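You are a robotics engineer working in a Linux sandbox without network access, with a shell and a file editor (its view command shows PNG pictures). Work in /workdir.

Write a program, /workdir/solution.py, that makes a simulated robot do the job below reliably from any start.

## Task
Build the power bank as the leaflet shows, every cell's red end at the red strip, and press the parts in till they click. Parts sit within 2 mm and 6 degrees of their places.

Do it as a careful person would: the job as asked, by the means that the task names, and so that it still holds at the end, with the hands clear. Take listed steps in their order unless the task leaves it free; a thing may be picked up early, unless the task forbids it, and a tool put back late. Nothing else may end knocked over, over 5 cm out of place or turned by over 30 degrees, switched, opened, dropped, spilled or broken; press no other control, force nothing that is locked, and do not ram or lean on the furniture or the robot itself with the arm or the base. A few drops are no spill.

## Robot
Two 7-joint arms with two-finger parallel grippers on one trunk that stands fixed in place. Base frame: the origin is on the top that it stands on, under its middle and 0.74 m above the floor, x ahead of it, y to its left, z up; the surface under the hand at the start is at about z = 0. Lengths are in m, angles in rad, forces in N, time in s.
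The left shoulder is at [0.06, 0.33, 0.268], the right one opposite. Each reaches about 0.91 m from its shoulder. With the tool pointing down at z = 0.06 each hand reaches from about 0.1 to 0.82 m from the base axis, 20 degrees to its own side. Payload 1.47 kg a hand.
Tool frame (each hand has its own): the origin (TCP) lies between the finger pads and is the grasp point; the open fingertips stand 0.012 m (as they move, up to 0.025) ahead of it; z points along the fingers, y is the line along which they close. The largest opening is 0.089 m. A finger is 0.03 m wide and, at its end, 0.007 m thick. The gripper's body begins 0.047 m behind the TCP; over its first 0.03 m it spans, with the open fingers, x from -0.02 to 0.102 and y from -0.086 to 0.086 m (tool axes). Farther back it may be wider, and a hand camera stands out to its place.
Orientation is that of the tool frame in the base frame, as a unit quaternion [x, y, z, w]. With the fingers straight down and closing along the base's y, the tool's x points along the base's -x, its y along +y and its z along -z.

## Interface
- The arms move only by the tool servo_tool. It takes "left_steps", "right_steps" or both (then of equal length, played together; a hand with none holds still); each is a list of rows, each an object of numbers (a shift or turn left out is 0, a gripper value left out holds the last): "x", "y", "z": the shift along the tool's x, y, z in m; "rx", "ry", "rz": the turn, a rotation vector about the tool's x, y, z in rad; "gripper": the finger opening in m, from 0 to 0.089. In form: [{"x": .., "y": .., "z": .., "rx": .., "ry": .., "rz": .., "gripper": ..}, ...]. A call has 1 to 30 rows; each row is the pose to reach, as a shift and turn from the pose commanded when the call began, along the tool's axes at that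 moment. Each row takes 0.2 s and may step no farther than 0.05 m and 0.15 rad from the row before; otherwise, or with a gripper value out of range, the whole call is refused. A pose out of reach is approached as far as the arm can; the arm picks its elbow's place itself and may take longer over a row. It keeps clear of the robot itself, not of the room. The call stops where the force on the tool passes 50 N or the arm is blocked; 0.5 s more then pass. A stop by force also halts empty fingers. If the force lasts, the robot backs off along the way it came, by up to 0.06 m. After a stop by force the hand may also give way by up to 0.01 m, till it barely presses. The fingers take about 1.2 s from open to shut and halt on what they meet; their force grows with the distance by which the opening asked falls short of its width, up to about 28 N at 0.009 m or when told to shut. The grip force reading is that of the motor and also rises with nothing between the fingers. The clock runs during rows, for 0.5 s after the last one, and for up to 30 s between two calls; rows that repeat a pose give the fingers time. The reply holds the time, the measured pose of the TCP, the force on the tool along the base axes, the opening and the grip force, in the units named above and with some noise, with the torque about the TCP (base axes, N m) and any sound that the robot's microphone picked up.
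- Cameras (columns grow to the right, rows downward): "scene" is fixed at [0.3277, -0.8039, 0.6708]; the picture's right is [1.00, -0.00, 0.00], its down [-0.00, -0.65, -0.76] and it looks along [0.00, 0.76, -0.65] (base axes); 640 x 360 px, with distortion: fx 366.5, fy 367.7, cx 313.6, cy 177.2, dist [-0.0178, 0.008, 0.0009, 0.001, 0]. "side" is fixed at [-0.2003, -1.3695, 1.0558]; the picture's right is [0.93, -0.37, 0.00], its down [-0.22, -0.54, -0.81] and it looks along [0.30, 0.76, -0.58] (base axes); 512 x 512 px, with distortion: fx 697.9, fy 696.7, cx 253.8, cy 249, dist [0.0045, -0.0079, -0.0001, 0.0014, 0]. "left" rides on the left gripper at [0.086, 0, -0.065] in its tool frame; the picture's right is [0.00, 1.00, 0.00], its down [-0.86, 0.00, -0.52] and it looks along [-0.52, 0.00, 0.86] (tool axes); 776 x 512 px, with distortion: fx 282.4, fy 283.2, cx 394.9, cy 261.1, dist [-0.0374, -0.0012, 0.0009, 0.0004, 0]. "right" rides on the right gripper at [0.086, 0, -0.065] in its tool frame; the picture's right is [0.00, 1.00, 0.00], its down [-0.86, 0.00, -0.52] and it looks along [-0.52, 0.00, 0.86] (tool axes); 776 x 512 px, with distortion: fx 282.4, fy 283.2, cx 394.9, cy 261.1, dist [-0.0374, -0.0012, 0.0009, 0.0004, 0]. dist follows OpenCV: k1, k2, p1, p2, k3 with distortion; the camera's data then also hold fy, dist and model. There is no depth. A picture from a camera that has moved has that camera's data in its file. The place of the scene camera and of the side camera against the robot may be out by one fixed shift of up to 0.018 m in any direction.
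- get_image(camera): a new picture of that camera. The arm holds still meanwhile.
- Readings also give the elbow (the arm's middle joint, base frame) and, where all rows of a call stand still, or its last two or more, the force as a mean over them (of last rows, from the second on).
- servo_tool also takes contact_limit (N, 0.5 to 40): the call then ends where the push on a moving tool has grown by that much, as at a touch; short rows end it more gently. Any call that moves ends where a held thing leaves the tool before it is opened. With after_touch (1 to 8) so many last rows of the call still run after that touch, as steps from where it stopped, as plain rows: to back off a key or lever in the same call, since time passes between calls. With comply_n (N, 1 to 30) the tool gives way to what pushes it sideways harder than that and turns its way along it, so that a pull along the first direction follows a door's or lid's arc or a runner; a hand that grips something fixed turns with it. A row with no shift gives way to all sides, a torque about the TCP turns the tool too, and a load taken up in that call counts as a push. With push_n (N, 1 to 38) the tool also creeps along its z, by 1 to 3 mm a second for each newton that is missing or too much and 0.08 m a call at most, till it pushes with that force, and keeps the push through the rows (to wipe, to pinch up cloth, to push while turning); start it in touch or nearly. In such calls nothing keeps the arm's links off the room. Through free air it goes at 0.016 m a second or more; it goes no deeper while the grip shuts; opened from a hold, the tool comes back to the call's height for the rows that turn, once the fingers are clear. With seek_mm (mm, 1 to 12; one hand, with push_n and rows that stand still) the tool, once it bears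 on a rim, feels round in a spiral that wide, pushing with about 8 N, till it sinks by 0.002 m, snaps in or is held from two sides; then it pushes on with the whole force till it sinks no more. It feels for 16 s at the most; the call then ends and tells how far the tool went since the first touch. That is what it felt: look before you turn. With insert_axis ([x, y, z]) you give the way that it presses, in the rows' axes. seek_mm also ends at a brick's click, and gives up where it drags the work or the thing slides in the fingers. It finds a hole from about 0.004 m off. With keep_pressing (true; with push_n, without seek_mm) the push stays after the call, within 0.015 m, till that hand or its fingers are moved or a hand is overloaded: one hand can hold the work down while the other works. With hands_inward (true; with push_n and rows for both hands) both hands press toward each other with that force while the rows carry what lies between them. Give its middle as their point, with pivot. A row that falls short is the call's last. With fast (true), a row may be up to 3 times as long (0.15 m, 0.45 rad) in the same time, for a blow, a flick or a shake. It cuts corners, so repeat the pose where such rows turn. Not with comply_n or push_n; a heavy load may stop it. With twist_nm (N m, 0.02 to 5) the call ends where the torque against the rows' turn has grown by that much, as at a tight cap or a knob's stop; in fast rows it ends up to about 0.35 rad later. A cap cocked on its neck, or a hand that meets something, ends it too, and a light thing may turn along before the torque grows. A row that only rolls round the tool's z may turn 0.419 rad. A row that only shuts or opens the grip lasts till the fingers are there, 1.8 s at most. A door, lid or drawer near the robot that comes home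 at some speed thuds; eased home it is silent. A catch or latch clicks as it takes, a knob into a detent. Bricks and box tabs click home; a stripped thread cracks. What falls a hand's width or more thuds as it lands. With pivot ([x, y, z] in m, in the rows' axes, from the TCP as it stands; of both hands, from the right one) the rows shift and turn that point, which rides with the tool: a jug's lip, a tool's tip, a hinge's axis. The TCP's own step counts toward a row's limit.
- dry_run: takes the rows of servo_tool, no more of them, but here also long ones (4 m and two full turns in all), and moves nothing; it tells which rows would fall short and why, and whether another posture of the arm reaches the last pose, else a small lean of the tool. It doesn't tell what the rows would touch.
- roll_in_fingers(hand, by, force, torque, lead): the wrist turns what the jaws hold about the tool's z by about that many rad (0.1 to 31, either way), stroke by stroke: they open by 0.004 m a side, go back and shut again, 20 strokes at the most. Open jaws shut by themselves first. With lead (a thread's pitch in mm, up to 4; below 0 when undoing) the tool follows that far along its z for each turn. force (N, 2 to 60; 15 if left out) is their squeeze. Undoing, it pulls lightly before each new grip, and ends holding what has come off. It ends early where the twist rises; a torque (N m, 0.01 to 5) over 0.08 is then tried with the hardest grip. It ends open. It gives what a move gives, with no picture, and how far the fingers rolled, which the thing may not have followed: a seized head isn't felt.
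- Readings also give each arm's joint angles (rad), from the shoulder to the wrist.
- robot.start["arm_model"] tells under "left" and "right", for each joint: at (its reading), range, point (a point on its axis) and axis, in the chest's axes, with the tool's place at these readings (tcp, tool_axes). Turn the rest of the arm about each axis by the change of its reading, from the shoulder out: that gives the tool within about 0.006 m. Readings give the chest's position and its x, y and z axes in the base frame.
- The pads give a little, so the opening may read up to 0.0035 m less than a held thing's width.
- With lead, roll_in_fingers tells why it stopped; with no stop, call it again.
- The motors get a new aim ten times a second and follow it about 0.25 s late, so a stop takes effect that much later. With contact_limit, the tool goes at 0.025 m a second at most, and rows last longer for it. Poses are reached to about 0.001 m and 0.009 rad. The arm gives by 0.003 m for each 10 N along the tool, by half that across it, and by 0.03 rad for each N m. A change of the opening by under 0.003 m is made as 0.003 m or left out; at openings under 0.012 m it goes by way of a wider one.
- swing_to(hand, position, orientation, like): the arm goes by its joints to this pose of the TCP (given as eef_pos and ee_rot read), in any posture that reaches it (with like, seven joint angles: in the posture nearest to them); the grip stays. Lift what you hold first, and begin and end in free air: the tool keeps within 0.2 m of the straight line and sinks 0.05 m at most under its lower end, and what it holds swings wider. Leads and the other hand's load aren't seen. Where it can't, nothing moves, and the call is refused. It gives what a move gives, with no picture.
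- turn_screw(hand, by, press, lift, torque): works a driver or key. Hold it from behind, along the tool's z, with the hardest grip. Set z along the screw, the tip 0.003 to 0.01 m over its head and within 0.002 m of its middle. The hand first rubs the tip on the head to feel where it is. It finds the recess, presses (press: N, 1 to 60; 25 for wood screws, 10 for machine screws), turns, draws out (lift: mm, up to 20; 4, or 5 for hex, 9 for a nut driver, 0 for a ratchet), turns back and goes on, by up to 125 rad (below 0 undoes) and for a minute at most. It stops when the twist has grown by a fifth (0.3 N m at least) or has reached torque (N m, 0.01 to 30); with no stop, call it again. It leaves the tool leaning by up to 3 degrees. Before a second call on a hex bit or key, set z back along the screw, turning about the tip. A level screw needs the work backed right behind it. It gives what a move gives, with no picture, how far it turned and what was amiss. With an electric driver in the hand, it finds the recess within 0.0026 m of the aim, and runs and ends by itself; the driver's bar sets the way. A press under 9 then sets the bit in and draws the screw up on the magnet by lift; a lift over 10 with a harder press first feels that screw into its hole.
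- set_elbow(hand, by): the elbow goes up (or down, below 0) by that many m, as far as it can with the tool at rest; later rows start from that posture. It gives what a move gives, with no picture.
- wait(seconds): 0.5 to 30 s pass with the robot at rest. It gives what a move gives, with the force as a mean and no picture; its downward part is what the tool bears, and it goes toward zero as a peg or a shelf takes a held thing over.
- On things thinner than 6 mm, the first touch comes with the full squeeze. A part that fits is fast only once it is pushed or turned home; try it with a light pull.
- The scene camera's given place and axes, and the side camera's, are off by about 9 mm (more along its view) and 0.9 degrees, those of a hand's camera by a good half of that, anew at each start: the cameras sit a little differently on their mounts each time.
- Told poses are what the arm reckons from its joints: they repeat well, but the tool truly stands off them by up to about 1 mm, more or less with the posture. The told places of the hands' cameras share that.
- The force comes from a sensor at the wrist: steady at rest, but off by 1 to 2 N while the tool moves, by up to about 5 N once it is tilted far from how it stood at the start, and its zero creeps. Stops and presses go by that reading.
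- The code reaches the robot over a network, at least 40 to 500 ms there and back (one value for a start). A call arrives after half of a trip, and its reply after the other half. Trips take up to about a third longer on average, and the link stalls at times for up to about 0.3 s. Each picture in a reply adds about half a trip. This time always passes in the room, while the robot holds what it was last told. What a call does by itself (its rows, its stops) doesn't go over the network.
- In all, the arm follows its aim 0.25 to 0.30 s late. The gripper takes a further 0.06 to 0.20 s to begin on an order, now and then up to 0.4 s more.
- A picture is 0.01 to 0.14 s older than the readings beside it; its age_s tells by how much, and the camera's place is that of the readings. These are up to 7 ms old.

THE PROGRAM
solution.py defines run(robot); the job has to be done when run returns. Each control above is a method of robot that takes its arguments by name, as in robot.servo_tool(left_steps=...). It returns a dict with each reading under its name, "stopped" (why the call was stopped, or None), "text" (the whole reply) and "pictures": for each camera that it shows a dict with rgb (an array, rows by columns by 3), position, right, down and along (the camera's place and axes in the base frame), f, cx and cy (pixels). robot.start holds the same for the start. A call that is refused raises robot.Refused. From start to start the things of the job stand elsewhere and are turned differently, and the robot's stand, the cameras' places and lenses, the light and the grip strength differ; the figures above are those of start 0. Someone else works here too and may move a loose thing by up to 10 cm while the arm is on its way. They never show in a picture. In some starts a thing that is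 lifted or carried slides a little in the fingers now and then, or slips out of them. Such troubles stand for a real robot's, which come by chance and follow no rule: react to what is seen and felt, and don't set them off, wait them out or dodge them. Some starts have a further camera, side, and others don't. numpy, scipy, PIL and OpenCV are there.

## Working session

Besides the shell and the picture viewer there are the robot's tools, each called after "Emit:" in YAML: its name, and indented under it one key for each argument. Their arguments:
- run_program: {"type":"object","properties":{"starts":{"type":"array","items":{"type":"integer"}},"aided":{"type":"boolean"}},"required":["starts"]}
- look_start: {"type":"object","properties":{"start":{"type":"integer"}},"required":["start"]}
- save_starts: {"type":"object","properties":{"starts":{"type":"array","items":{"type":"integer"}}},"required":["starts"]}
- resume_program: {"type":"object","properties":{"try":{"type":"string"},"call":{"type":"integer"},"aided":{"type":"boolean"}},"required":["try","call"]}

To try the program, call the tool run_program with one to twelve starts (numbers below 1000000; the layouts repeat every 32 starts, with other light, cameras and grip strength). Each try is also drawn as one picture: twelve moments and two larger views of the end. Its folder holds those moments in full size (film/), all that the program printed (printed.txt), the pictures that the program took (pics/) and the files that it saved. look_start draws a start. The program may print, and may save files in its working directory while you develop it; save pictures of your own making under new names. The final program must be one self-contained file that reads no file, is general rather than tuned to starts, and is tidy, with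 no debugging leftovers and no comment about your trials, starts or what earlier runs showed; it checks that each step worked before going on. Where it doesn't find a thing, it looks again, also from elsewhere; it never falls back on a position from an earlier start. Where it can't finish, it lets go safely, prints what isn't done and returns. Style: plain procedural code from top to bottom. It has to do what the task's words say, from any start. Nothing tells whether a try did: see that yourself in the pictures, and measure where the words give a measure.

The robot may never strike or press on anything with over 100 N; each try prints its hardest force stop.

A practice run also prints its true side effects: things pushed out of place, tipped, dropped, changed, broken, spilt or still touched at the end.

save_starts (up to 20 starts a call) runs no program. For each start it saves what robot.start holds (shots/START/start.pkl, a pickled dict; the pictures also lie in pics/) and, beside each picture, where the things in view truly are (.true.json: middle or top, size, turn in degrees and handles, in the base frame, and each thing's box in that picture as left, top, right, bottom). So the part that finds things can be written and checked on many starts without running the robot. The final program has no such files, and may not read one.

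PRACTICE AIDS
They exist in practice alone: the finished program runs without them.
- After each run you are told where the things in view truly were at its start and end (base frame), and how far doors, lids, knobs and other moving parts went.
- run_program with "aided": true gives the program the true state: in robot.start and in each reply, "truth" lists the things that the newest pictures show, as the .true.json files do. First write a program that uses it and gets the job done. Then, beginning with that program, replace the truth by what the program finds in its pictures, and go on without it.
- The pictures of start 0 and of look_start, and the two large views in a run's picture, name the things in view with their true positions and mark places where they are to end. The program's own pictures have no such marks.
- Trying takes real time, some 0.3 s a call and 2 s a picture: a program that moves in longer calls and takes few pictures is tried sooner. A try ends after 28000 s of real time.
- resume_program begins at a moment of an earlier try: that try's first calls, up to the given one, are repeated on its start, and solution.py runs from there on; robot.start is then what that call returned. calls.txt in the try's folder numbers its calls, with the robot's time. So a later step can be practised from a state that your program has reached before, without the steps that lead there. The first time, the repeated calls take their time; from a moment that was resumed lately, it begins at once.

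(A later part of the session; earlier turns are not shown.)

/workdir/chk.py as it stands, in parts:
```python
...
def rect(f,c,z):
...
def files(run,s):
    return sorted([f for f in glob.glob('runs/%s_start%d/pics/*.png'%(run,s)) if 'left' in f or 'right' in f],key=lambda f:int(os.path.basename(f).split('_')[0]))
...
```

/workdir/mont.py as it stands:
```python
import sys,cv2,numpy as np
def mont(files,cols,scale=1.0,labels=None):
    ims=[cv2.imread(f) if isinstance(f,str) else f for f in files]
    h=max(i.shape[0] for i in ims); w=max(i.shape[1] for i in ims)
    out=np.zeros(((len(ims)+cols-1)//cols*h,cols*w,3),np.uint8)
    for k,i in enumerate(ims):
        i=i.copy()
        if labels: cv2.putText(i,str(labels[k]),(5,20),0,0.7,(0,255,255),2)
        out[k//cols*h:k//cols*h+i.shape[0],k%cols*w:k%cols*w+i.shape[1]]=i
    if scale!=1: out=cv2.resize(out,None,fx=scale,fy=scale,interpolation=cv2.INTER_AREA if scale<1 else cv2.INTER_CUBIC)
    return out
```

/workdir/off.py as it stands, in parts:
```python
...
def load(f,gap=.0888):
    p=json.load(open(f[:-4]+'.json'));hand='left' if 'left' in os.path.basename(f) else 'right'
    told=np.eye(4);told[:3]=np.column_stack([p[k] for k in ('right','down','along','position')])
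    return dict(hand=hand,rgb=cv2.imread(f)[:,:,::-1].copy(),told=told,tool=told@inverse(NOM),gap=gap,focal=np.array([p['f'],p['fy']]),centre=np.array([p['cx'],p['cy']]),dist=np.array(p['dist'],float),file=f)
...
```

View /workdir/v/m2.png

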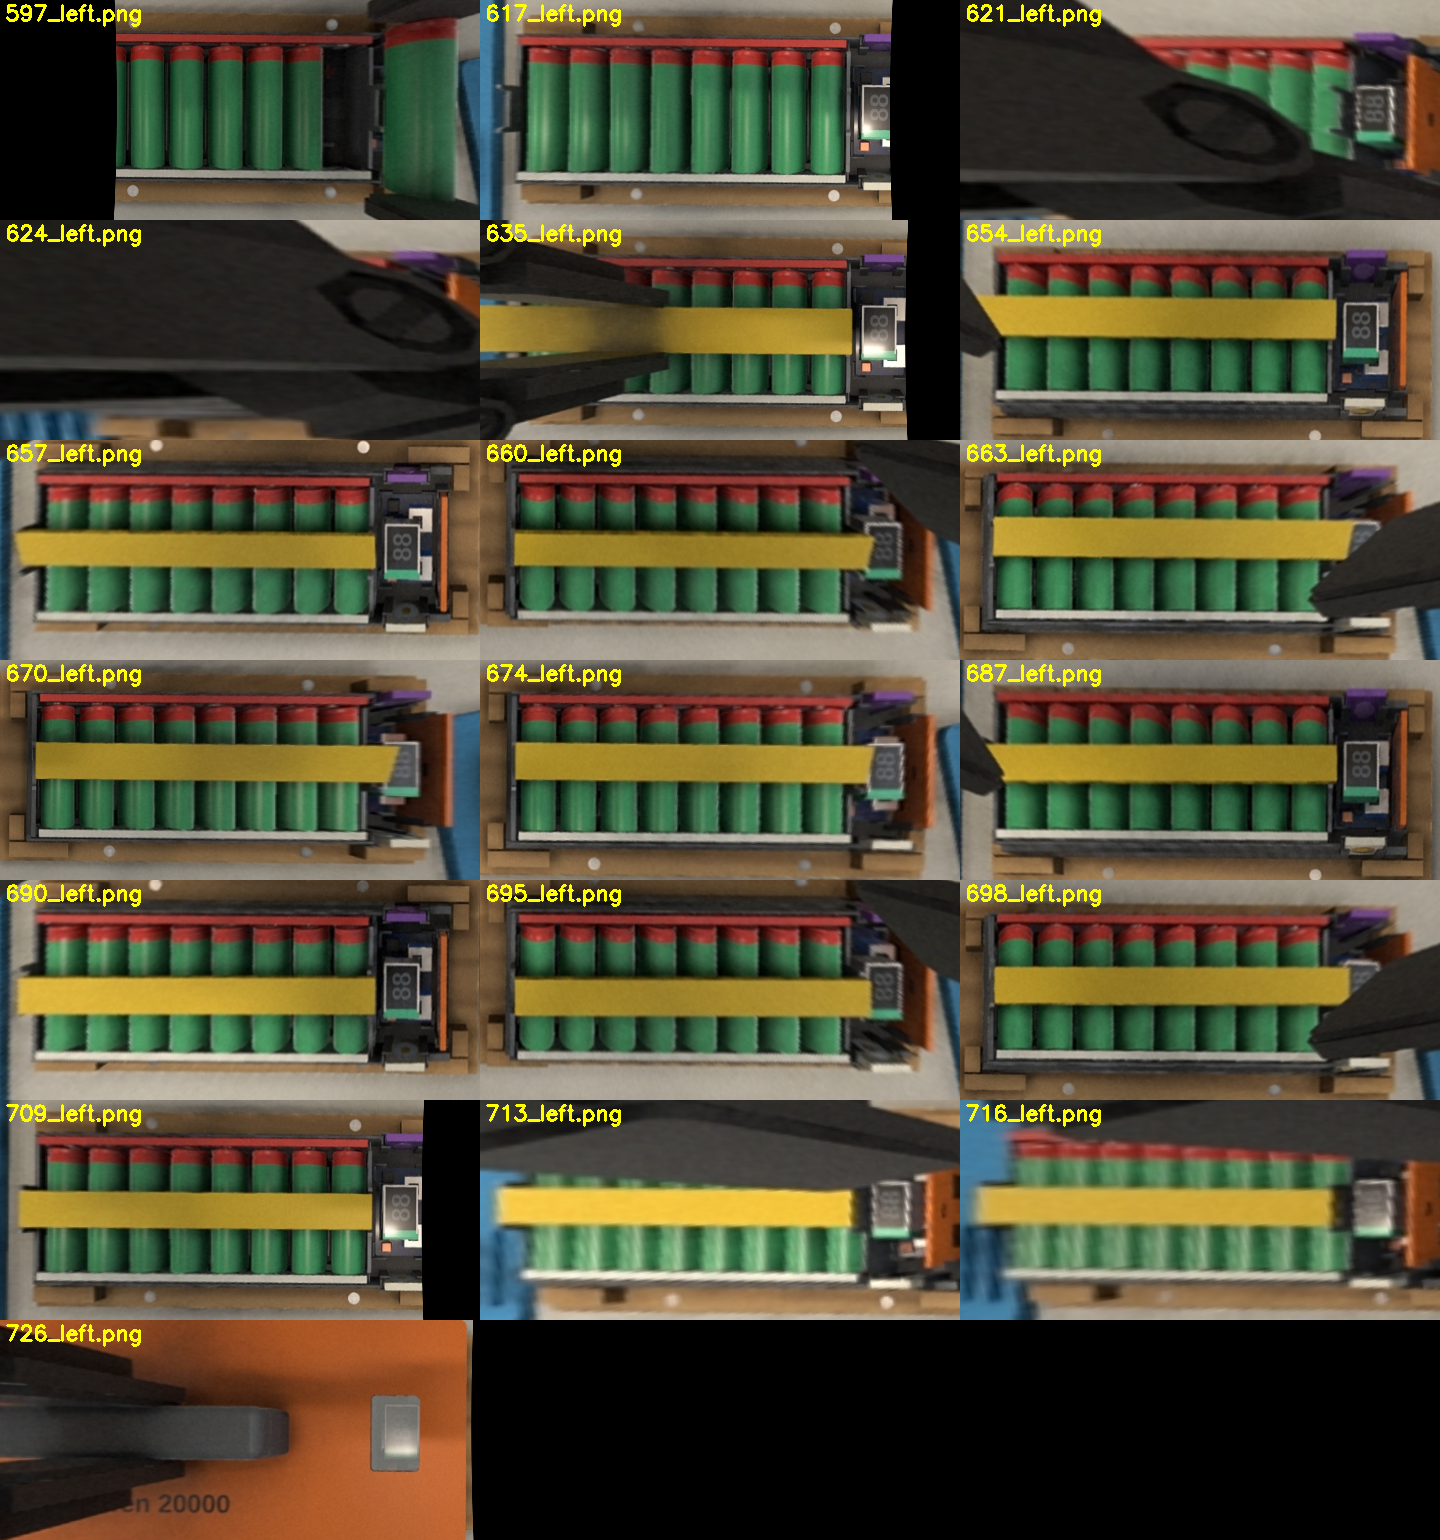

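Emit:
run_program:
  starts: [205,206,211,212,216,217,218,219,220,221,222,223]

```text
start 205: the program ran to its end; ended at 2145 s after 1058 calls; force stops 0; side effects: none; picture: runs/057_start205/film.png
truly, at the start (base frame, m): red contact strip middle [0.443, 0.38, 0.013], turned -90.0 degrees; white contact strip middle [0.403, 0.38, 0.013], turned -90.0 degrees; orange port plate middle [0.273, -0.389, 0.014], turned -75.0 degrees; white torch lens middle [0.24, -0.289, 0.014], turned -75.0 degrees; purple key panel middle [0.253, -0.339, 0.014], turned -75.0 degrees; green round cell middle [0.349, 0.585, 0.009], turned -38.0 degrees; green round cell middle [0.156, 0.54, 0.009], turned 111.0 degrees; green round cell middle [0.353, 0.473, 0.013], turned 28.0 degrees; green round cell middle [0.24, 0.484, 0.014], turned 69.0 degrees; green round cell middle [0.229, 0.404, 0.013], turned -5.0 degrees; green round cell middle [0.36, 0.345, 0.013], turned -42.0 degrees; green round cell middle [0.285, 0.353, 0.016], turned 161.0 degrees; green round cell middle [0.062, 0.213, 0.009], turned 95.0 degrees; blue socket board middle [0.214, -0.187, 0.02], turned -75.0 degrees; charge display middle [0.228, -0.24, 0.014], turned -75.0 degrees; yellow cell bar middle [0.3, -0.268, 0.016], turned -75.0 degrees
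truly, at the end (base frame, m): red contact strip middle [0.355, 0.099, 0.024], turned -90.0 degrees; white contact strip middle [0.285, 0.099, 0.024], turned -90.0 degrees; orange port plate middle [0.321, -0.025, 0.025], turned -90.0 degrees; white torch lens middle [0.283, -0.005, 0.025], turned -90.0 degrees; purple key panel middle [0.358, -0.006, 0.025], turned -90.0 degrees; green round cell middle [0.32, 0.088, 0.024], turned 91.0 degrees; green round cell middle [0.32, 0.045, 0.024], turned 91.0 degrees; green round cell middle [0.32, 0.13, 0.024], turned -90.0 degrees; green round cell middle [0.32, 0.109, 0.024], turned -90.0 degrees; green round cell middle [0.32, 0.152, 0.024], turned -90.0 degrees; green round cell middle [0.32, 0.173, 0.024], turned -90.0 degrees; green round cell middle [0.32, 0.066, 0.024], turned -90.0 degrees; green round cell middle [0.32, 0.023, 0.024], turned -90.0 degrees; blue socket board middle [0.32, -0.006, 0.021], turned -90.0 degrees; charge display middle [0.32, -0.004, 0.028], turned -90.0 degrees; orange power bank lid middle [0.32, 0.08, 0.042], turned -90.0 degrees

start 206: the program ran to its end; ended at 1291 s after 774 calls; force stops 0; side effects: none; picture: runs/057_start206/film.png
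truly, at the start (base frame, m): red contact strip middle [0.462, 0.089, 0.013], turned -94.0 degrees; white contact strip middle [0.422, 0.092, 0.013], turned -94.0 degrees; orange port plate middle [0.26, -0.686, 0.014], turned -81.0 degrees; white torch lens middle [0.236, -0.584, 0.014], turned -81.0 degrees; purple key panel middle [0.244, -0.635, 0.014], turned -81.0 degrees; green round cell middle [0.36, 0.2, 0.013], turned 37.0 degrees; green round cell middle [0.149, 0.174, 0.009], turned 4.0 degrees; green round cell middle [0.308, 0.151, 0.014], turned -94.0 degrees; green round cell middle [0.305, 0.117, 0.014], turned -94.0 degrees; green round cell middle [0.119, 0.043, 0.009], turned -79.0 degrees; green round cell middle [0.301, 0.049, 0.014], turned -94.0 degrees; green round cell middle [0.298, -0.049, 0.011], turned 106.0 degrees; green round cell middle [0.056, -0.134, 0.009], turned -93.0 degrees; blue socket board middle [0.218, -0.48, 0.02], turned -81.0 degrees; charge display middle [0.227, -0.534, 0.014], turned -81.0 degrees; yellow cell bar middle [0.297, -0.569, 0.016], turned -81.0 degrees
truly, at the end (base frame, m): red contact strip middle [0.356, -0.202, 0.024], turned -90.0 degrees; white contact strip middle [0.285, -0.202, 0.024], turned -90.0 degrees; orange port plate middle [0.32, -0.325, 0.025], turned -90.0 degrees; white torch lens middle [0.283, -0.306, 0.025], turned -90.0 degrees; purple key panel middle [0.358, -0.306, 0.025], turned -90.0 degrees; green round cell middle [0.32, -0.255, 0.024], turned -90.0 degrees; green round cell middle [0.32, -0.277, 0.024], turned -90.0 degrees; green round cell middle [0.32, -0.191, 0.024], turned -90.0 degrees; green round cell middle [0.32, -0.17, 0.024], turned -90.0 degrees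; green round cell middle [0.32, -0.148, 0.024], turned -90.0 degrees; green round cell middle [0.32, -0.127, 0.024], turned -90.0 degrees; charge display middle [0.32, -0.304, 0.028], turned -90.0 degrees; yellow cell bar middle [0.32, -0.201, 0.035], turned -90.0 degrees; orange power bank lid middle [0.32, -0.22, 0.042], turned -90.0 degrees; blue kit mat middle [0.328, -0.563, 0.01], turned -81.0 degrees

start 211: the program ran to its end; ended at 1111 s after 703 calls; force stops 0; side effects: none; picture: runs/057_start211/film.png
truly, at the start (base frame, m): red contact strip middle [0.451, 0.29, 0.013], turned -90.0 degrees; white contact strip middle [0.411, 0.29, 0.013], turned -90.0 degrees; orange port plate middle [0.194, -0.432, 0.014], turned -115.0 degrees; white torch lens middle [0.232, -0.334, 0.014], turned -115.0 degrees; purple key panel middle [0.21, -0.381, 0.014], turned -115.0 degrees; green round cell middle [0.174, 0.413, 0.009], turned 35.0 degrees; green round cell middle [0.292, 0.375, 0.014], turned 90.0 degrees; green round cell middle [0.292, 0.341, 0.014], turned -90.0 degrees; green round cell middle [0.336, 0.298, 0.013], turned 107.0 degrees; green round cell middle [0.165, 0.347, 0.009], turned 139.0 degrees; green round cell middle [0.098, 0.135, 0.009], turned 32.0 degrees; green round cell middle [0.347, 0.184, 0.013], turned -54.0 degrees; green round cell middle [0.2, 0.098, 0.009], turned -119.0 degrees; blue socket board middle [0.277, -0.239, 0.02], turned -115.0 degrees; charge display middle [0.253, -0.289, 0.014], turned -115.0 degrees; yellow cell bar middle [0.291, -0.356, 0.016], turned -115.0 degrees
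truly, at the end (base frame, m): red contact strip middle [0.355, -0.002, 0.024], turned -90.0 degrees; white contact strip middle [0.285, -0.002, 0.024], turned -90.0 degrees; orange port plate middle [0.32, -0.125, 0.025], turned -90.0 degrees; white torch lens middle [0.282, -0.106, 0.025], turned -90.0 degrees; purple key panel middle [0.358, -0.106, 0.025], turned -90.0 degrees; green round cell middle [0.32, 0.073, 0.024], turned -90.0 degrees; green round cell middle [0.32, -0.012, 0.024], turned -90.0 degrees; green round cell middle [0.32, 0.009, 0.024], turned -90.0 degrees; green round cell middle [0.32, -0.077, 0.024], turned 90.0 degrees; green round cell middle [0.32, -0.055, 0.024], turned -90.0 degrees; green round cell middle [0.32, 0.052, 0.024], turned -90.0 degrees; green round cell middle [0.32, 0.03, 0.024], turned -90.0 degrees; blue socket board middle [0.32, -0.106, 0.021], turned -90.0 degrees; charge display middle [0.32, -0.104, 0.028], turned -89.0 degrees; yellow cell bar middle [0.32, -0.001, 0.035], turned -90.0 degrees; orange power bank lid middle [0.32, -0.02, 0.042], turned -90.0 degrees

start 212: the program ran to its end; ended at 1092 s after 658 calls; force stops 0; side effects: none; picture: runs/057_start212/film.png
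truly, at the start (base frame, m): red contact strip middle [0.461, 0.095, 0.013], turned -85.0 degrees; white contact strip middle [0.421, 0.091, 0.013], turned -85.0 degrees; orange port plate middle [0.284, -0.656, 0.014], turned -92.0 degrees; white torch lens middle [0.281, -0.55, 0.014], turned -92.0 degrees; purple key panel middle [0.279, -0.602, 0.014], turned -92.0 degrees; green round cell middle [0.293, 0.2, 0.014], turned -85.0 degrees; green round cell middle [0.296, 0.166, 0.014], turned 95.0 degrees; green round cell middle [0.142, 0.051, 0.009], turned 166.0 degrees; green round cell middle [0.19, 0.062, 0.009], turned -176.0 degrees; green round cell middle [0.305, 0.064, 0.014], turned 95.0 degrees; green round cell middle [0.066, -0.112, 0.009], turned -108.0 degrees; green round cell middle [0.165, -0.2, 0.009], turned 153.0 degrees; green round cell middle [0.09, -0.176, 0.009], turned -75.0 degrees; blue socket board middle [0.285, -0.445, 0.02], turned -92.0 degrees; charge display middle [0.283, -0.5, 0.014], turned -92.0 degrees; yellow cell bar middle [0.344, -0.548, 0.016], turned -92.0 degrees
truly, at the end (base frame, m): red contact strip middle [0.355, -0.202, 0.024], turned -90.0 degrees; white contact strip middle [0.285, -0.202, 0.024], turned -90.0 degrees; orange port plate middle [0.32, -0.325, 0.025], turned -90.0 degrees; white torch lens middle [0.282, -0.306, 0.025], turned -90.0 degrees; purple key panel middle [0.358, -0.306, 0.025], turned -90.0 degrees; green round cell middle [0.32, -0.234, 0.024], turned -90.0 degrees; green round cell middle [0.32, -0.191, 0.024], turned -90.0 degrees; green round cell middle [0.32, -0.17, 0.024], turned -90.0 degrees; green round cell middle [0.32, -0.127, 0.024], turned -90.0 degrees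; green round cell middle [0.32, -0.148, 0.024], turned -90.0 degrees; green round cell middle [0.32, -0.212, 0.024], turned -90.0 degrees; green round cell middle [0.32, -0.255, 0.024], turned -90.0 degrees; green round cell middle [0.32, -0.277, 0.024], turned -91.0 degrees; blue socket board middle [0.32, -0.306, 0.021], turned -90.0 degrees; charge display middle [0.32, -0.304, 0.028], turned -90.0 degrees; yellow cell bar middle [0.32, -0.201, 0.035], turned -90.0 degrees

start 216: the program ran to its end; ended at 1110 s after 697 calls; force stops 0; side effects: none; picture: runs/057_start216/film.png
truly, at the start (base frame, m): red contact strip middle [0.493, 0.593, 0.013], turned -97.0 degrees; white contact strip middle [0.454, 0.597, 0.013], turned -97.0 degrees; orange port plate middle [0.148, -0.124, 0.014], turned -106.0 degrees; green round cell middle [0.35, 0.729, 0.014], turned -97.0 degrees; green round cell middle [0.255, 0.728, 0.011], turned 60.0 degrees; green round cell middle [0.331, 0.68, 0.014], turned -106.0 degrees; green round cell middle [0.348, 0.592, 0.013], turned 84.0 degrees; green round cell middle [0.199, 0.593, 0.009], turned -12.0 degrees; green round cell middle [0.331, 0.56, 0.014], turned -97.0 degrees; green round cell middle [0.117, 0.443, 0.009], turned 75.0 degrees; green round cell middle [0.202, 0.328, 0.009], turned -102.0 degrees; blue socket board middle [0.199, 0.079, 0.02], turned -106.0 degrees; charge display middle [0.184, 0.027, 0.014], turned -106.0 degrees; yellow cell bar middle [0.232, -0.034, 0.016], turned -106.0 degrees; orange power bank lid middle [0.323, -0.06, 0.025], turned -106.0 degrees; blue kit mat middle [0.263, -0.043, 0.01], turned -106.0 degrees
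truly, at the end (base frame, m): red contact strip middle [0.355, 0.298, 0.024], turned -90.0 degrees; white contact strip middle [0.285, 0.298, 0.024], turned -90.0 degrees; orange port plate middle [0.32, 0.175, 0.025], turned -90.0 degrees; green round cell middle [0.32, 0.266, 0.024], turned -90.0 degrees; green round cell middle [0.32, 0.287, 0.024], turned -90.0 degrees; green round cell middle [0.32, 0.309, 0.024], turned -90.0 degrees; green round cell middle [0.32, 0.33, 0.024], turned -90.0 degrees; green round cell middle [0.32, 0.351, 0.024], turned -90.0 degrees; green round cell middle [0.32, 0.373, 0.024], turned -90.0 degrees; green round cell middle [0.32, 0.223, 0.024], turned -90.0 degrees; green round cell middle [0.32, 0.244, 0.024], turned -90.0 degrees; blue socket board middle [0.32, 0.194, 0.021], turned -90.0 degrees; charge display middle [0.32, 0.196, 0.028], turned -90.0 degrees; yellow cell bar middle [0.32, 0.299, 0.035], turned -90.0 degrees; orange power bank lid middle [0.32, 0.28, 0.042], turned -90.0 degrees; blue cell mat middle [0.396, 0.604, 0.005], turned -97.0 degrees

start 217: the program ran to its end; ended at 1150 s after 685 calls; force stops 0; side effects: none; picture: runs/057_start217/film.png
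truly, at the start (base frame, m): red contact strip middle [0.364, 0.11, 0.013], turned -89.0 degrees; white contact strip middle [0.324, 0.109, 0.013], turned -89.0 degrees; orange port plate middle [0.27, -0.647, 0.014], turned -97.0 degrees; white torch lens middle [0.276, -0.542, 0.014], turned -97.0 degrees; purple key panel middle [0.27, -0.594, 0.014], turned -97.0 degrees; green round cell middle [0.12, 0.221, 0.011], turned -85.0 degrees; green round cell middle [0.205, 0.193, 0.014], turned 91.0 degrees; green round cell middle [0.088, 0.171, 0.009], turned -35.0 degrees; green round cell middle [0.206, 0.125, 0.014], turned -89.0 degrees; green round cell middle [0.123, 0.077, 0.011], turned -101.0 degrees; green round cell middle [0.206, 0.057, 0.014], turned -89.0 degrees; green round cell middle [0.217, -0.107, 0.009], turned -26.0 degrees; green round cell middle [0.259, -0.012, 0.013], turned -176.0 degrees; blue socket board middle [0.29, -0.438, 0.02], turned -97.0 degrees; charge display middle [0.283, -0.492, 0.014], turned -97.0 degrees; yellow cell bar middle [0.34, -0.545, 0.016], turned -97.0 degrees
truly, at the end (base frame, m): red contact strip middle [0.356, -0.202, 0.024], turned -90.0 degrees; white contact strip middle [0.285, -0.202, 0.024], turned -90.0 degrees; orange port plate middle [0.32, -0.325, 0.025], turned -90.0 degrees; white torch lens middle [0.283, -0.306, 0.025], turned -90.0 degrees; purple key panel middle [0.358, -0.306, 0.025], turned -90.0 degrees; green round cell middle [0.32, -0.277, 0.024], turned -89.0 degrees; green round cell middle [0.32, -0.234, 0.024], turned -90.0 degrees; green round cell middle [0.32, -0.255, 0.024], turned -88.0 degrees; green round cell middle [0.32, -0.212, 0.024], turned -90.0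 degrees; green round cell middle [0.32, -0.127, 0.024], turned -90.0 degrees; green round cell middle [0.32, -0.17, 0.024], turned -90.0 degrees; green round cell middle [0.32, -0.148, 0.024], turned -90.0 degrees; green round cell middle [0.32, -0.191, 0.024], turned -90.0 degrees; blue socket board middle [0.32, -0.306, 0.021], turned -90.0 degrees; charge display middle [0.32, -0.304, 0.028], turned -90.0 degrees; yellow cell bar middle [0.32, -0.201, 0.035], turned -90.0 degrees

start 218: the program ran to its end; ended at 1194 s after 744 calls; force stops 0; side effects: none; picture: runs/057_start218/film.png
truly, at the start (base frame, m): red contact strip middle [0.439, 0.277, 0.013], turned -90.0 degrees; white contact strip middle [0.399, 0.277, 0.013], turned -90.0 degrees; orange port plate middle [0.178, -0.401, 0.014], turned -100.0 degrees; white torch lens middle [0.189, -0.297, 0.014], turned -100.0 degrees; purple key panel middle [0.18, -0.348, 0.014], turned -100.0 degrees; green round cell middle [0.362, 0.499, 0.009], turned 72.0 degrees; green round cell middle [0.278, 0.397, 0.016], turned -48.0 degrees; green round cell middle [0.281, 0.328, 0.014], turned -90.0 degrees; green round cell middle [0.191, 0.344, 0.011], turned 81.0 degrees; green round cell middle [0.286, 0.277, 0.013], turned -88.0 degrees; green round cell middle [0.221, 0.218, 0.013], turned -3.0 degrees; green round cell middle [0.281, 0.192, 0.014], turned 90.0 degrees; green round cell middle [0.281, 0.158, 0.014], turned -90.0 degrees; blue socket board middle [0.207, -0.193, 0.02], turned -100.0 degrees; charge display middle [0.198, -0.247, 0.014], turned -100.0 degrees; yellow cell bar middle [0.252, -0.303, 0.016], turned -100.0 degrees
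truly, at the end (base frame, m): red contact strip middle [0.356, -0.002, 0.024], turned -90.0 degrees; white contact strip middle [0.285, -0.002, 0.024], turned -90.0 degrees; orange port plate middle [0.321, -0.125, 0.025], turned -90.0 degrees; white torch lens middle [0.283, -0.106, 0.025], turned -90.0 degrees; purple key panel middle [0.358, -0.106, 0.025], turned -90.0 degrees; green round cell middle [0.32, 0.073, 0.024], turned -90.0 degrees; green round cell middle [0.32, -0.034, 0.024], turned -90.0 degrees; green round cell middle [0.32, -0.055, 0.024], turned -90.0 degrees; green round cell middle [0.32, -0.077, 0.024], turned -90.0 degrees; green round cell middle [0.32, -0.012, 0.024], turned -90.0 degrees; green round cell middle [0.32, 0.03, 0.024], turned -90.0 degrees; green round cell middle [0.32, 0.052, 0.024], turned -90.0 degrees; blue socket board middle [0.32, -0.106, 0.021], turned -90.0 degrees; charge display middle [0.32, -0.104, 0.028], turned -90.0 degrees; yellow cell bar middle [0.32, -0.001, 0.035], turned -90.0 degrees; orange power bank lid middle [0.32, -0.02, 0.042], turned -90.0 degrees

start 219: the program ran to its end; ended at 1613 s after 881 calls; force stops 0; side effects: none; picture: runs/057_start219/film.png
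truly, at the start (base frame, m): red contact strip middle [0.443, 0.08, 0.013], turned -90.0 degrees; white contact strip middle [0.403, 0.08, 0.013], turned -90.0 degrees; orange port plate middle [0.253, -0.678, 0.014], turned -79.0 degrees; white torch lens middle [0.226, -0.576, 0.014], turned -79.0 degrees; purple key panel middle [0.236, -0.627, 0.014], turned -79.0 degrees; green round cell middle [0.299, 0.207, 0.016], turned 136.0 degrees; green round cell middle [0.094, 0.167, 0.009], turned 154.0 degrees; green round cell middle [0.285, 0.131, 0.014], turned -90.0 degrees; green round cell middle [0.095, 0.044, 0.009], turned -101.0 degrees; green round cell middle [0.199, 0.052, 0.012], turned -87.0 degrees; green round cell middle [0.221, -0.004, 0.013], turned 1.0 degrees; green round cell middle [0.146, -0.2, 0.009], turned -153.0 degrees; green round cell middle [0.329, -0.022, 0.013], turned 153.0 degrees; blue socket board middle [0.206, -0.473, 0.02], turned -79.0 degrees; charge display middle [0.217, -0.527, 0.014], turned -79.0 degrees; yellow cell bar middle [0.287, -0.559, 0.016], turned -79.0 degrees
truly, at the end (base frame, m): red contact strip middle [0.355, -0.202, 0.024], turned -90.0 degrees; white contact strip middle [0.285, -0.202, 0.024], turned -90.0 degrees; orange port plate middle [0.32, -0.325, 0.025], turned -90.0 degrees; white torch lens middle [0.282, -0.306, 0.025], turned -90.0 degrees; purple key panel middle [0.358, -0.306, 0.025], turned -90.0 degrees; green round cell middle [0.32, -0.213, 0.024], turned -90.0 degrees; green round cell middle [0.32, -0.277, 0.024], turned -90.0 degrees; green round cell middle [0.32, -0.191, 0.024], turned -90.0 degrees; green round cell middle [0.32, -0.234, 0.024], turned -90.0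 degrees; green round cell middle [0.32, -0.17, 0.024], turned -90.0 degrees; green round cell middle [0.32, -0.127, 0.024], turned -90.0 degrees; green round cell middle [0.32, -0.255, 0.024], turned -90.0 degrees; green round cell middle [0.32, -0.148, 0.024], turned -90.0 degrees; blue socket board middle [0.32, -0.306, 0.021], turned -90.0 degrees; charge display middle [0.32, -0.304, 0.028], turned -90.0 degrees; yellow cell bar middle [0.32, -0.201, 0.035], turned -90.0 degrees

start 220: the program ran to its end; ended at 3450 s after 1650 calls; force stops 0; side effects: none; picture: runs/057_start220/film.png
truly, at the start (base frame, m): red contact strip middle [0.467, 0.082, 0.013], turned -98.0 degrees; white contact strip middle [0.428, 0.088, 0.013], turned -98.0 degrees; orange port plate middle [0.17, -0.605, 0.014], turned -109.0 degrees; white torch lens middle [0.198, -0.503, 0.014], turned -109.0 degrees; purple key panel middle [0.181, -0.552, 0.014], turned -109.0 degrees; green round cell middle [0.397, 0.171, 0.013], turned -8.0 degrees; green round cell middle [0.295, 0.219, 0.015], turned -59.0 degrees; green round cell middle [0.173, 0.129, 0.009], turned 18.0 degrees; green round cell middle [0.313, 0.121, 0.014], turned -98.0 degrees; green round cell middle [0.308, 0.087, 0.014], turned 82.0 degrees; green round cell middle [0.218, 0.055, 0.011], turned 92.0 degrees; green round cell middle [0.093, -0.145, 0.009], turned 4.0 degrees; green round cell middle [0.32, 0.002, 0.014], turned 93.0 degrees; blue socket board middle [0.232, -0.404, 0.02], turned -109.0 degrees; charge display middle [0.214, -0.456, 0.014], turned -109.0 degrees; yellow cell bar middle [0.259, -0.519, 0.016], turned -109.0 degrees
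truly, at the end (base frame, m): red contact strip middle [0.355, -0.201, 0.024], turned -90.0 degrees; white contact strip middle [0.284, -0.201, 0.024], turned -90.0 degrees; orange port plate middle [0.32, -0.325, 0.025], turned -90.0 degrees; white torch lens middle [0.541, -0.11, 0.002], turned 94.0 degrees; purple key panel middle [0.181, -0.552, 0.014], turned -109.0 degrees; green round cell middle [0.397, 0.171, 0.013], turned -8.0 degrees; green round cell middle [0.295, 0.219, 0.015], turned -59.0 degrees; green round cell middle [0.173, 0.129, 0.009], turned 18.0 degrees; green round cell middle [0.313, 0.121, 0.014], turned -98.0 degrees; green round cell middle [0.308, 0.087, 0.014], turned 82.0 degrees; green round cell middle [0.218, 0.055, 0.011], turned 92.0 degrees; green round cell middle [0.093, -0.145, 0.009], turned 4.0 degrees; green round cell middle [0.32, 0.002, 0.014], turned 93.0 degrees; blue socket board middle [0.32, -0.306, 0.021], turned -90.0 degrees; charge display middle [0.32, -0.304, 0.028], turned -90.0 degrees; yellow cell bar middle [0.259, -0.519, 0.016], turned -109.0 degrees
Not done, these parts are not built in: lens, key, cell, cell, cell, cell, cell, cell, cell, cell, bar, cover

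start 221: the program ran to its end; ended at 1095 s after 688 calls; force stops 0; side effects: none; picture: runs/057_start221/film.png
truly, at the start (base frame, m): red contact strip middle [0.47, 0.075, 0.013], turned -89.0 degrees; white contact strip middle [0.43, 0.074, 0.013], turned -89.0 degrees; orange port plate middle [0.208, -0.607, 0.014], turned -107.0 degrees; white torch lens middle [0.232, -0.504, 0.014], turned -107.0 degrees; purple key panel middle [0.217, -0.554, 0.014], turned -107.0 degrees; green round cell middle [0.225, 0.319, 0.009], turned -120.0 degrees; green round cell middle [0.112, 0.179, 0.009], turned -101.0 degrees; green round cell middle [0.098, 0.096, 0.009], turned -179.0 degrees; green round cell middle [0.312, 0.088, 0.014], turned -89.0 degrees; green round cell middle [0.313, 0.054, 0.014], turned 91.0 degrees; green round cell middle [0.314, 0.02, 0.014], turned -89.0 degrees; green round cell middle [0.186, -0.061, 0.009], turned -108.0 degrees; green round cell middle [0.288, -0.04, 0.015], turned -28.0 degrees; blue socket board middle [0.262, -0.404, 0.02], turned -107.0 degrees; charge display middle [0.246, -0.457, 0.014], turned -107.0 degrees; yellow cell bar middle [0.293, -0.518, 0.016], turned -107.0 degrees
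truly, at the end (base frame, m): red contact strip middle [0.356, -0.201, 0.024], turned -90.0 degrees; white contact strip middle [0.285, -0.201, 0.024], turned -90.0 degrees; orange port plate middle [0.32, -0.325, 0.025], turned -90.0 degrees; white torch lens middle [0.282, -0.306, 0.025], turned -90.0 degrees; purple key panel middle [0.358, -0.306, 0.025], turned -89.0 degrees; green round cell middle [0.32, -0.255, 0.024], turned -90.0 degrees; green round cell middle [0.32, -0.277, 0.024], turned -90.0 degrees; green round cell middle [0.32, -0.17, 0.024], turned -90.0 degrees; green round cell middle [0.32, -0.234, 0.024], turned -90.0 degrees; green round cell middle [0.32, -0.212, 0.024], turned -90.0 degrees; green round cell middle [0.32, -0.191, 0.024], turned -90.0 degrees; green round cell middle [0.32, -0.127, 0.024], turned -90.0 degrees; green round cell middle [0.32, -0.148, 0.024], turned -90.0 degrees; blue socket board middle [0.32, -0.306, 0.021], turned -90.0 degrees; charge display middle [0.32, -0.304, 0.028], turned -90.0 degrees; yellow cell bar middle [0.32, -0.201, 0.035], turned -90.0 degrees

start 222: the program ran to its end; ended at 1624 s after 886 calls; force stops 0; side effects: none; picture: runs/057_start222/film.png
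truly, at the start (base frame, m): red contact strip middle [0.474, 0.243, 0.013], turned -81.0 degrees; white contact strip middle [0.435, 0.236, 0.013], turned -81.0 degrees; orange port plate middle [0.188, -0.539, 0.014], turned -96.0 degrees; white torch lens middle [0.192, -0.434, 0.014], turned -96.0 degrees; purple key panel middle [0.186, -0.485, 0.014], turned -96.0 degrees; green round cell middle [0.185, 0.304, 0.009], turned 21.0 degrees; green round cell middle [0.284, 0.366, 0.013], turned 0.0 degrees; green round cell middle [0.31, 0.267, 0.014], turned -81.0 degrees; green round cell middle [0.315, 0.234, 0.014], turned -81.0 degrees; green round cell middle [0.161, 0.252, 0.009], turned -54.0 degrees; green round cell middle [0.242, 0.144, 0.011], turned -84.0 degrees; green round cell middle [0.153, -0.02, 0.009], turned -135.0 degrees; green round cell middle [0.391, 0.09, 0.013], turned -2.0 degrees; blue socket board middle [0.202, -0.329, 0.02], turned -96.0 degrees; charge display middle [0.197, -0.384, 0.014], turned -96.0 degrees; yellow cell bar middle [0.255, -0.435, 0.016], turned -96.0 degrees
truly, at the end (base frame, m): red contact strip middle [0.355, -0.102, 0.024], turned -90.0 degrees; white contact strip middle [0.285, -0.101, 0.024], turned -90.0 degrees; orange port plate middle [0.321, -0.225, 0.025], turned -90.0 degrees; white torch lens middle [0.282, -0.206, 0.025], turned -90.0 degrees; purple key panel middle [0.358, -0.206, 0.025], turned -90.0 degrees; green round cell middle [0.32, -0.177, 0.024], turned -90.0 degrees; green round cell middle [0.32, -0.134, 0.024], turned -90.0 degrees; green round cell middle [0.32, -0.112, 0.024], turned -90.0 degrees; green round cell middle [0.32, -0.091, 0.024], turned -90.0 degrees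; green round cell middle [0.32, -0.155, 0.024], turned -90.0 degrees; green round cell middle [0.32, -0.07, 0.024], turned -90.0 degrees; green round cell middle [0.32, -0.027, 0.024], turned -90.0 degrees; green round cell middle [0.32, -0.048, 0.024], turned -90.0 degrees; blue socket board middle [0.32, -0.206, 0.021], turned -90.0 degrees; charge display middle [0.32, -0.204, 0.028], turned -90.0 degrees; yellow cell bar middle [0.32, -0.101, 0.035], turned -90.0 degrees

start 223: the program ran to its end; ended at 1094 s after 706 calls; force stops 0; side effects: none; picture: runs/057_start223/film.png
truly, at the start (base frame, m): red contact strip middle [0.486, 0.315, 0.013], turned -81.0 degrees; white contact strip middle [0.447, 0.309, 0.013], turned -81.0 degrees; orange port plate middle [0.279, -0.44, 0.014], turned -81.0 degrees; white torch lens middle [0.255, -0.338, 0.014], turned -81.0 degrees; purple key panel middle [0.264, -0.389, 0.014], turned -81.0 degrees; green round cell middle [0.379, 0.531, 0.009], turned -97.0 degrees; green round cell middle [0.317, 0.374, 0.014], turned 99.0 degrees; green round cell middle [0.321, 0.31, 0.016], turned 45.0 degrees; green round cell middle [0.175, 0.317, 0.009], turned 13.0 degrees; green round cell middle [0.136, 0.165, 0.009], turned -42.0 degrees; green round cell middle [0.338, 0.24, 0.014], turned -81.0 degrees; green round cell middle [0.344, 0.206, 0.014], turned 99.0 degrees; green round cell middle [0.423, 0.229, 0.013], turned -6.0 degrees; blue socket board middle [0.238, -0.234, 0.02], turned -81.0 degrees; charge display middle [0.247, -0.288, 0.014], turned -81.0 degrees; yellow cell bar middle [0.317, -0.323, 0.016], turned -81.0 degrees
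truly, at the end (base frame, m): red contact strip middle [0.355, -0.001, 0.024], turned -90.0 degrees; white contact strip middle [0.285, -0.002, 0.024], turned -90.0 degrees; orange port plate middle [0.32, -0.125, 0.025], turned -90.0 degrees; white torch lens middle [0.283, -0.105, 0.025], turned -90.0 degrees; purple key panel middle [0.358, -0.106, 0.025], turned -90.0 degrees; green round cell middle [0.32, 0.073, 0.024], turned 90.0 degrees; green round cell middle [0.32, -0.034, 0.024], turned -90.0 degrees; green round cell middle [0.32, 0.052, 0.024], turned -90.0 degrees; green round cell middle [0.32, -0.077, 0.024], turned 90.0 degrees; green round cell middle [0.32, -0.055, 0.024], turned -90.0 degrees; green round cell middle [0.32, -0.012, 0.024], turned -90.0 degrees; green round cell middle [0.32, 0.03, 0.024], turned -90.0 degrees; green round cell middle [0.32, 0.009, 0.024], turned -90.0 degrees; blue socket board middle [0.32, -0.106, 0.021], turned -90.0 degrees; charge display middle [0.32, -0.104, 0.028], turned -90.0 degrees; yellow cell bar middle [0.32, -0.001, 0.035], turned -90.0 degrees
```

```bash
cd /workdir && for d in runs/057_start*; do echo "$d printed: [$(cat $d/printed.txt | tr '\n' ' ' | cut -c1-60)]"; done; export OMP_NUM_THREADS=1; python3 - <<'E'
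from chk import *
fs=files('057',220)
calls=[l.split() for l in open('runs/057_start220/calls.txt')]
gets=[i for i,c in enumerate(calls) if c[3]=='get_image']
fs=fs[len(fs)-len(gets):]
for k in range(44,min(len(fs),84)):
    j=json.load(open(fs[k][:-3]+'json'))
    print(k,os.path.basename(fs[k]),calls[gets[k]][:2],sum(c[3]=='servo_tool' for c in calls[gets[k-1]:gets[k]]),np.round(j['position'],2))
cv2.imwrite('v/m2.png',mont(fs[46:76],6,.32,list(range(46,76))))
print(len(fs))
E
```

```text
runs/057_start205 printed: []
runs/057_start206 printed: []
runs/057_start211 printed: []
runs/057_start212 printed: []
runs/057_start216 printed: []
runs/057_start217 printed: []
runs/057_start218 printed: []
runs/057_start219 printed: []
runs/057_start220 printed: [Not done, these parts are not built in: lens, key, cell, cel]
runs/057_start221 printed: []
runs/057_start222 printed: []
runs/057_start223 printed: []
44 304_left.png ['265', '494.4'] 4 [ 0.05 -0.    0.18]
45 307_left.png ['268', '499.4'] 1 [ 0.09 -0.17  0.18]
46 310_left.png ['271', '503.9'] 1 [ 0.27 -0.12  0.18]
47 313_left.png ['274', '508.0'] 1 [0.22 0.04 0.18]
48 317_left.png ['277', '519.1'] 1 [ 0.26 -0.07  0.18]
49 354_right.png ['312', '597.3'] 28 [ 0.24 -0.01  0.18]
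50 357_right.png ['315', '598.8'] 1 [ 0.18 -0.01  0.18]
51 368_right.png ['325', '612.3'] 7 [ 0.32 -0.22  0.15]
52 377_right.png ['334', '626.2'] 7 [ 0.4  -0.28  0.16]
53 381_right.png ['338', '632.1'] 2 [ 0.19 -0.61  0.19]
54 384_right.png ['341', '634.0'] 1 [ 0.25 -0.63  0.19]
55 397_right.png ['353', '654.1'] 8 [ 0.06 -0.55  0.18]
56 400_right.png ['356', '658.2'] 1 [ 0.11 -0.71  0.19]
57 403_right.png ['359', '662.8'] 1 [ 0.29 -0.64  0.18]
58 406_right.png ['362', '666.9'] 1 [ 0.22 -0.49  0.18]
59 410_right.png ['365', '678.6'] 1 [ 0.25 -0.63  0.19]
60 420_right.png ['375', '693.2'] 7 [ 0.4  -0.32  0.16]
61 438_right.png ['392', '726.5'] 13 [ 0.28 -0.22  0.16]
62 442_right.png ['396', '731.9'] 2 [ 0.2  -0.49  0.19]
63 445_right.png ['399', '733.6'] 1 [ 0.23 -0.42  0.19]
64 458_right.png ['412', '753.6'] 9 [ 0.22 -0.47  0.19]
65 465_right.png ['418', '772.5'] 3 [ 0.33 -0.51  0.18]
66 468_right.png ['421', '777.2'] 1 [ 0.39 -0.32  0.18]
67 471_right.png ['424', '781.3'] 1 [ 0.27 -0.29  0.18]
68 475_right.png ['428', '796.2'] 2 [ 0.17 -0.51  0.18]
69 478_right.png ['431', '800.3'] 1 [ 0.28 -0.58  0.18]
70 482_right.png ['434', '805.0'] 1 [ 0.38 -0.42  0.19]
71 485_right.png ['437', '809.1'] 1 [ 0.27 -0.35  0.18]
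72 488_right.png ['440', '819.0'] 1 [ 0.34 -0.47  0.18]
73 498_right.png ['450', '835.0'] 7 [ 0.17 -0.51  0.18]
74 501_right.png ['453', '839.2'] 1 [ 0.28 -0.58  0.18]
75 505_right.png ['456', '844.0'] 1 [ 0.38 -0.42  0.19]
76 508_right.png ['459', '848.1'] 1 [ 0.27 -0.35  0.19]
77 513_right.png ['464', '870.6'] 2 [ 0.16 -0.43  0.18]
78 533_right.png ['483', '900.9'] 15 [ 0.36 -0.3   0.18]
79 536_right.png ['486', '905.0'] 1 [ 0.47 -0.24  0.18]
80 541_right.png ['491', '919.1'] 2 [ 0.42 -0.06  0.18]
81 544_right.png ['494', '923.2'] 1 [ 0.31 -0.14  0.18]
82 547_right.png ['497', '929.0'] 1 [ 0.31 -0.16  0.18]
83 563_right.png ['512', '956.1'] 10 [ 0.35 -0.23  0.18]
387
```

View /workdir/runs/057_start220/film.png

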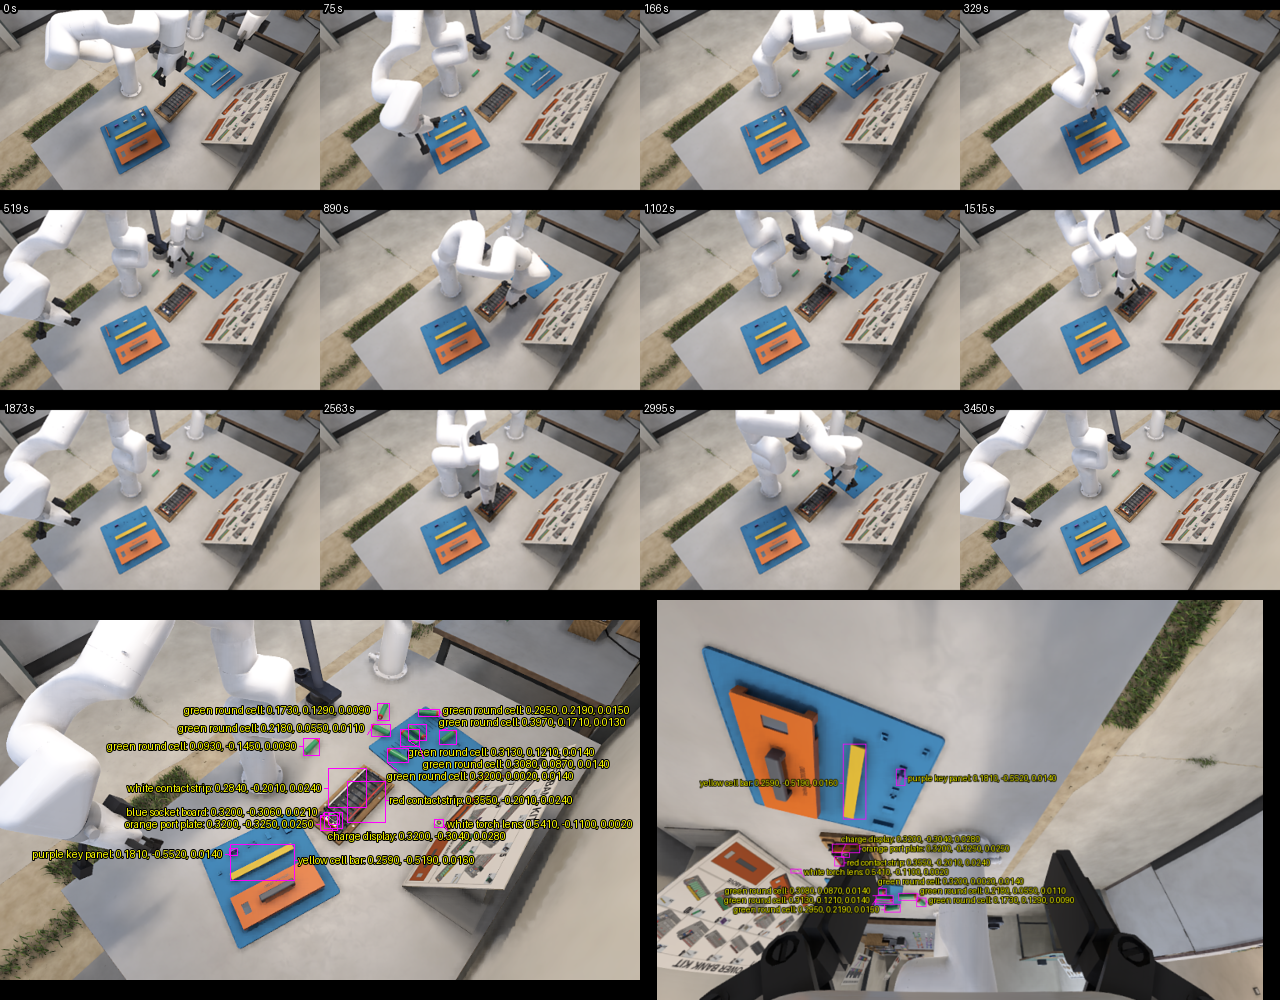

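View /workdir/v/m2.png

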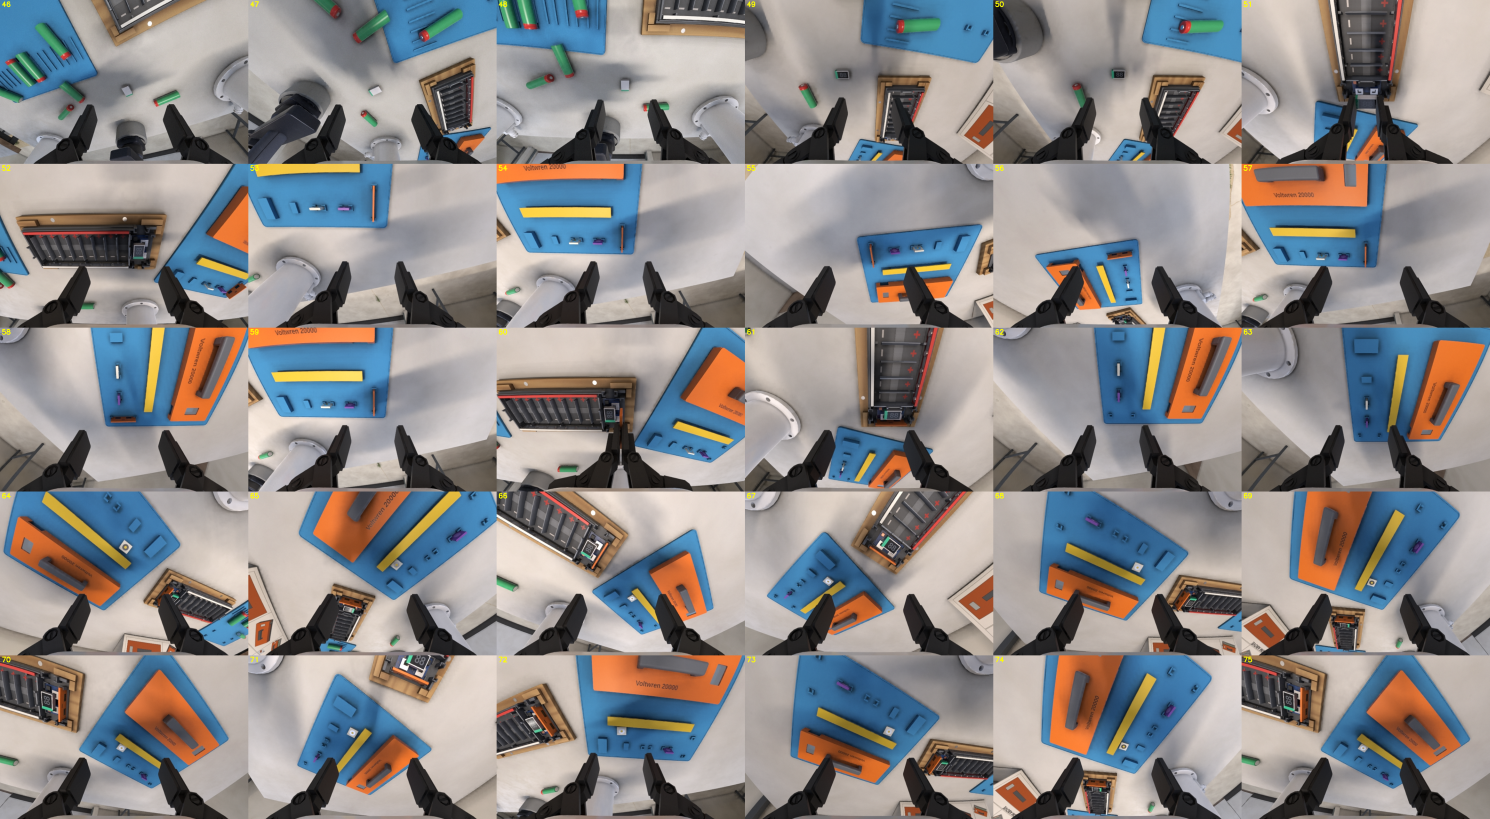

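```bash
cd /workdir && export OMP_NUM_THREADS=1 && timeout 100 python3 - <<'E'
from chk import *
C={205:(.32,.08),206:(.32,-.22),211:(.32,-.02),212:(.32,-.22),216:(.32,.28),217:(.32,-.22),218:(.32,-.02),219:(.32,-.22),221:(.32,-.22),222:(.32,-.12),223:(.32,-.02)}
ims=[];lab=[]
for s,c in C.items():
    out=[]
    for f in files('057',s)[-9:]:
        r=rect(f,c,.033)
        if r is None: continue
        g=r.astype(int);gr=(g[...,1]>g[...,2]+15)&(g[...,1]>g[...,0]+5)
        out.append(((gr[60:80,30:380].mean(0)>.3).mean()+(gr[145:165,30:380].mean(0)>.3).mean()-3*gr[:30].mean()-3*gr[-30:].mean()-3*gr[:,410:].mean(),r,f))
    r=max(out,key=lambda o:o[0])[1]
    ims.append(np.clip((r/np.percentile(r,97))**.8*255,0,255).astype(np.uint8));lab.append(s)
cv2.imwrite('v/m1.png',mont(ims,3,1,lab))
cv2.imwrite('v/m2.png',mont([sorted(glob.glob('runs/057_start%d/film/*.png'%s))[-1] for s in C],3,.75,list(C)))
for s in [*C,220]:
    fs=files('057',s);calls=[l.split() for l in open('runs/057_start%d/calls.txt'%s)]
    gets=[i for i,c in enumerate(calls) if c[3]=='get_image'];fs=fs[len(fs)-len(gets):]
    J=[json.load(open(f[:-3]+'json')) for f in fs];z=np.array([j['position'][2] for j in J]);al=np.array([j['along'] for j in J]);k=20;n=0
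    while k<len(fs)-3:
        yaw=np.arctan2(al[k:k+4,1],al[k:k+4,0]);dy=np.abs((np.diff(yaw)+np.pi)%(2*np.pi)-np.pi)
        if (abs(z[k:k+4]-.1845)<.003).all() and (dy>.9).all():
            n+=sum(c[3]=='servo_tool' for c in calls[gets[k-1]:gets[k]])>=6;k+=4
        else: k+=1
    print(s,n,end='; ')
E
echo; md5sum solution.py final_v10.py runs/057_start223/solution.py
```

```text
205 4; 206 0; 211 2; 212 1; 216 0; 217 0; 218 0; 219 1; 221 1; 222 4; 223 2; 220 7; 
2c4a740a722237b47e56094e0c1d38b5  solution.py
2c4a740a722237b47e56094e0c1d38b5  final_v10.py
2c4a740a722237b47e56094e0c1d38b5  runs/057_start223/solution.py
```

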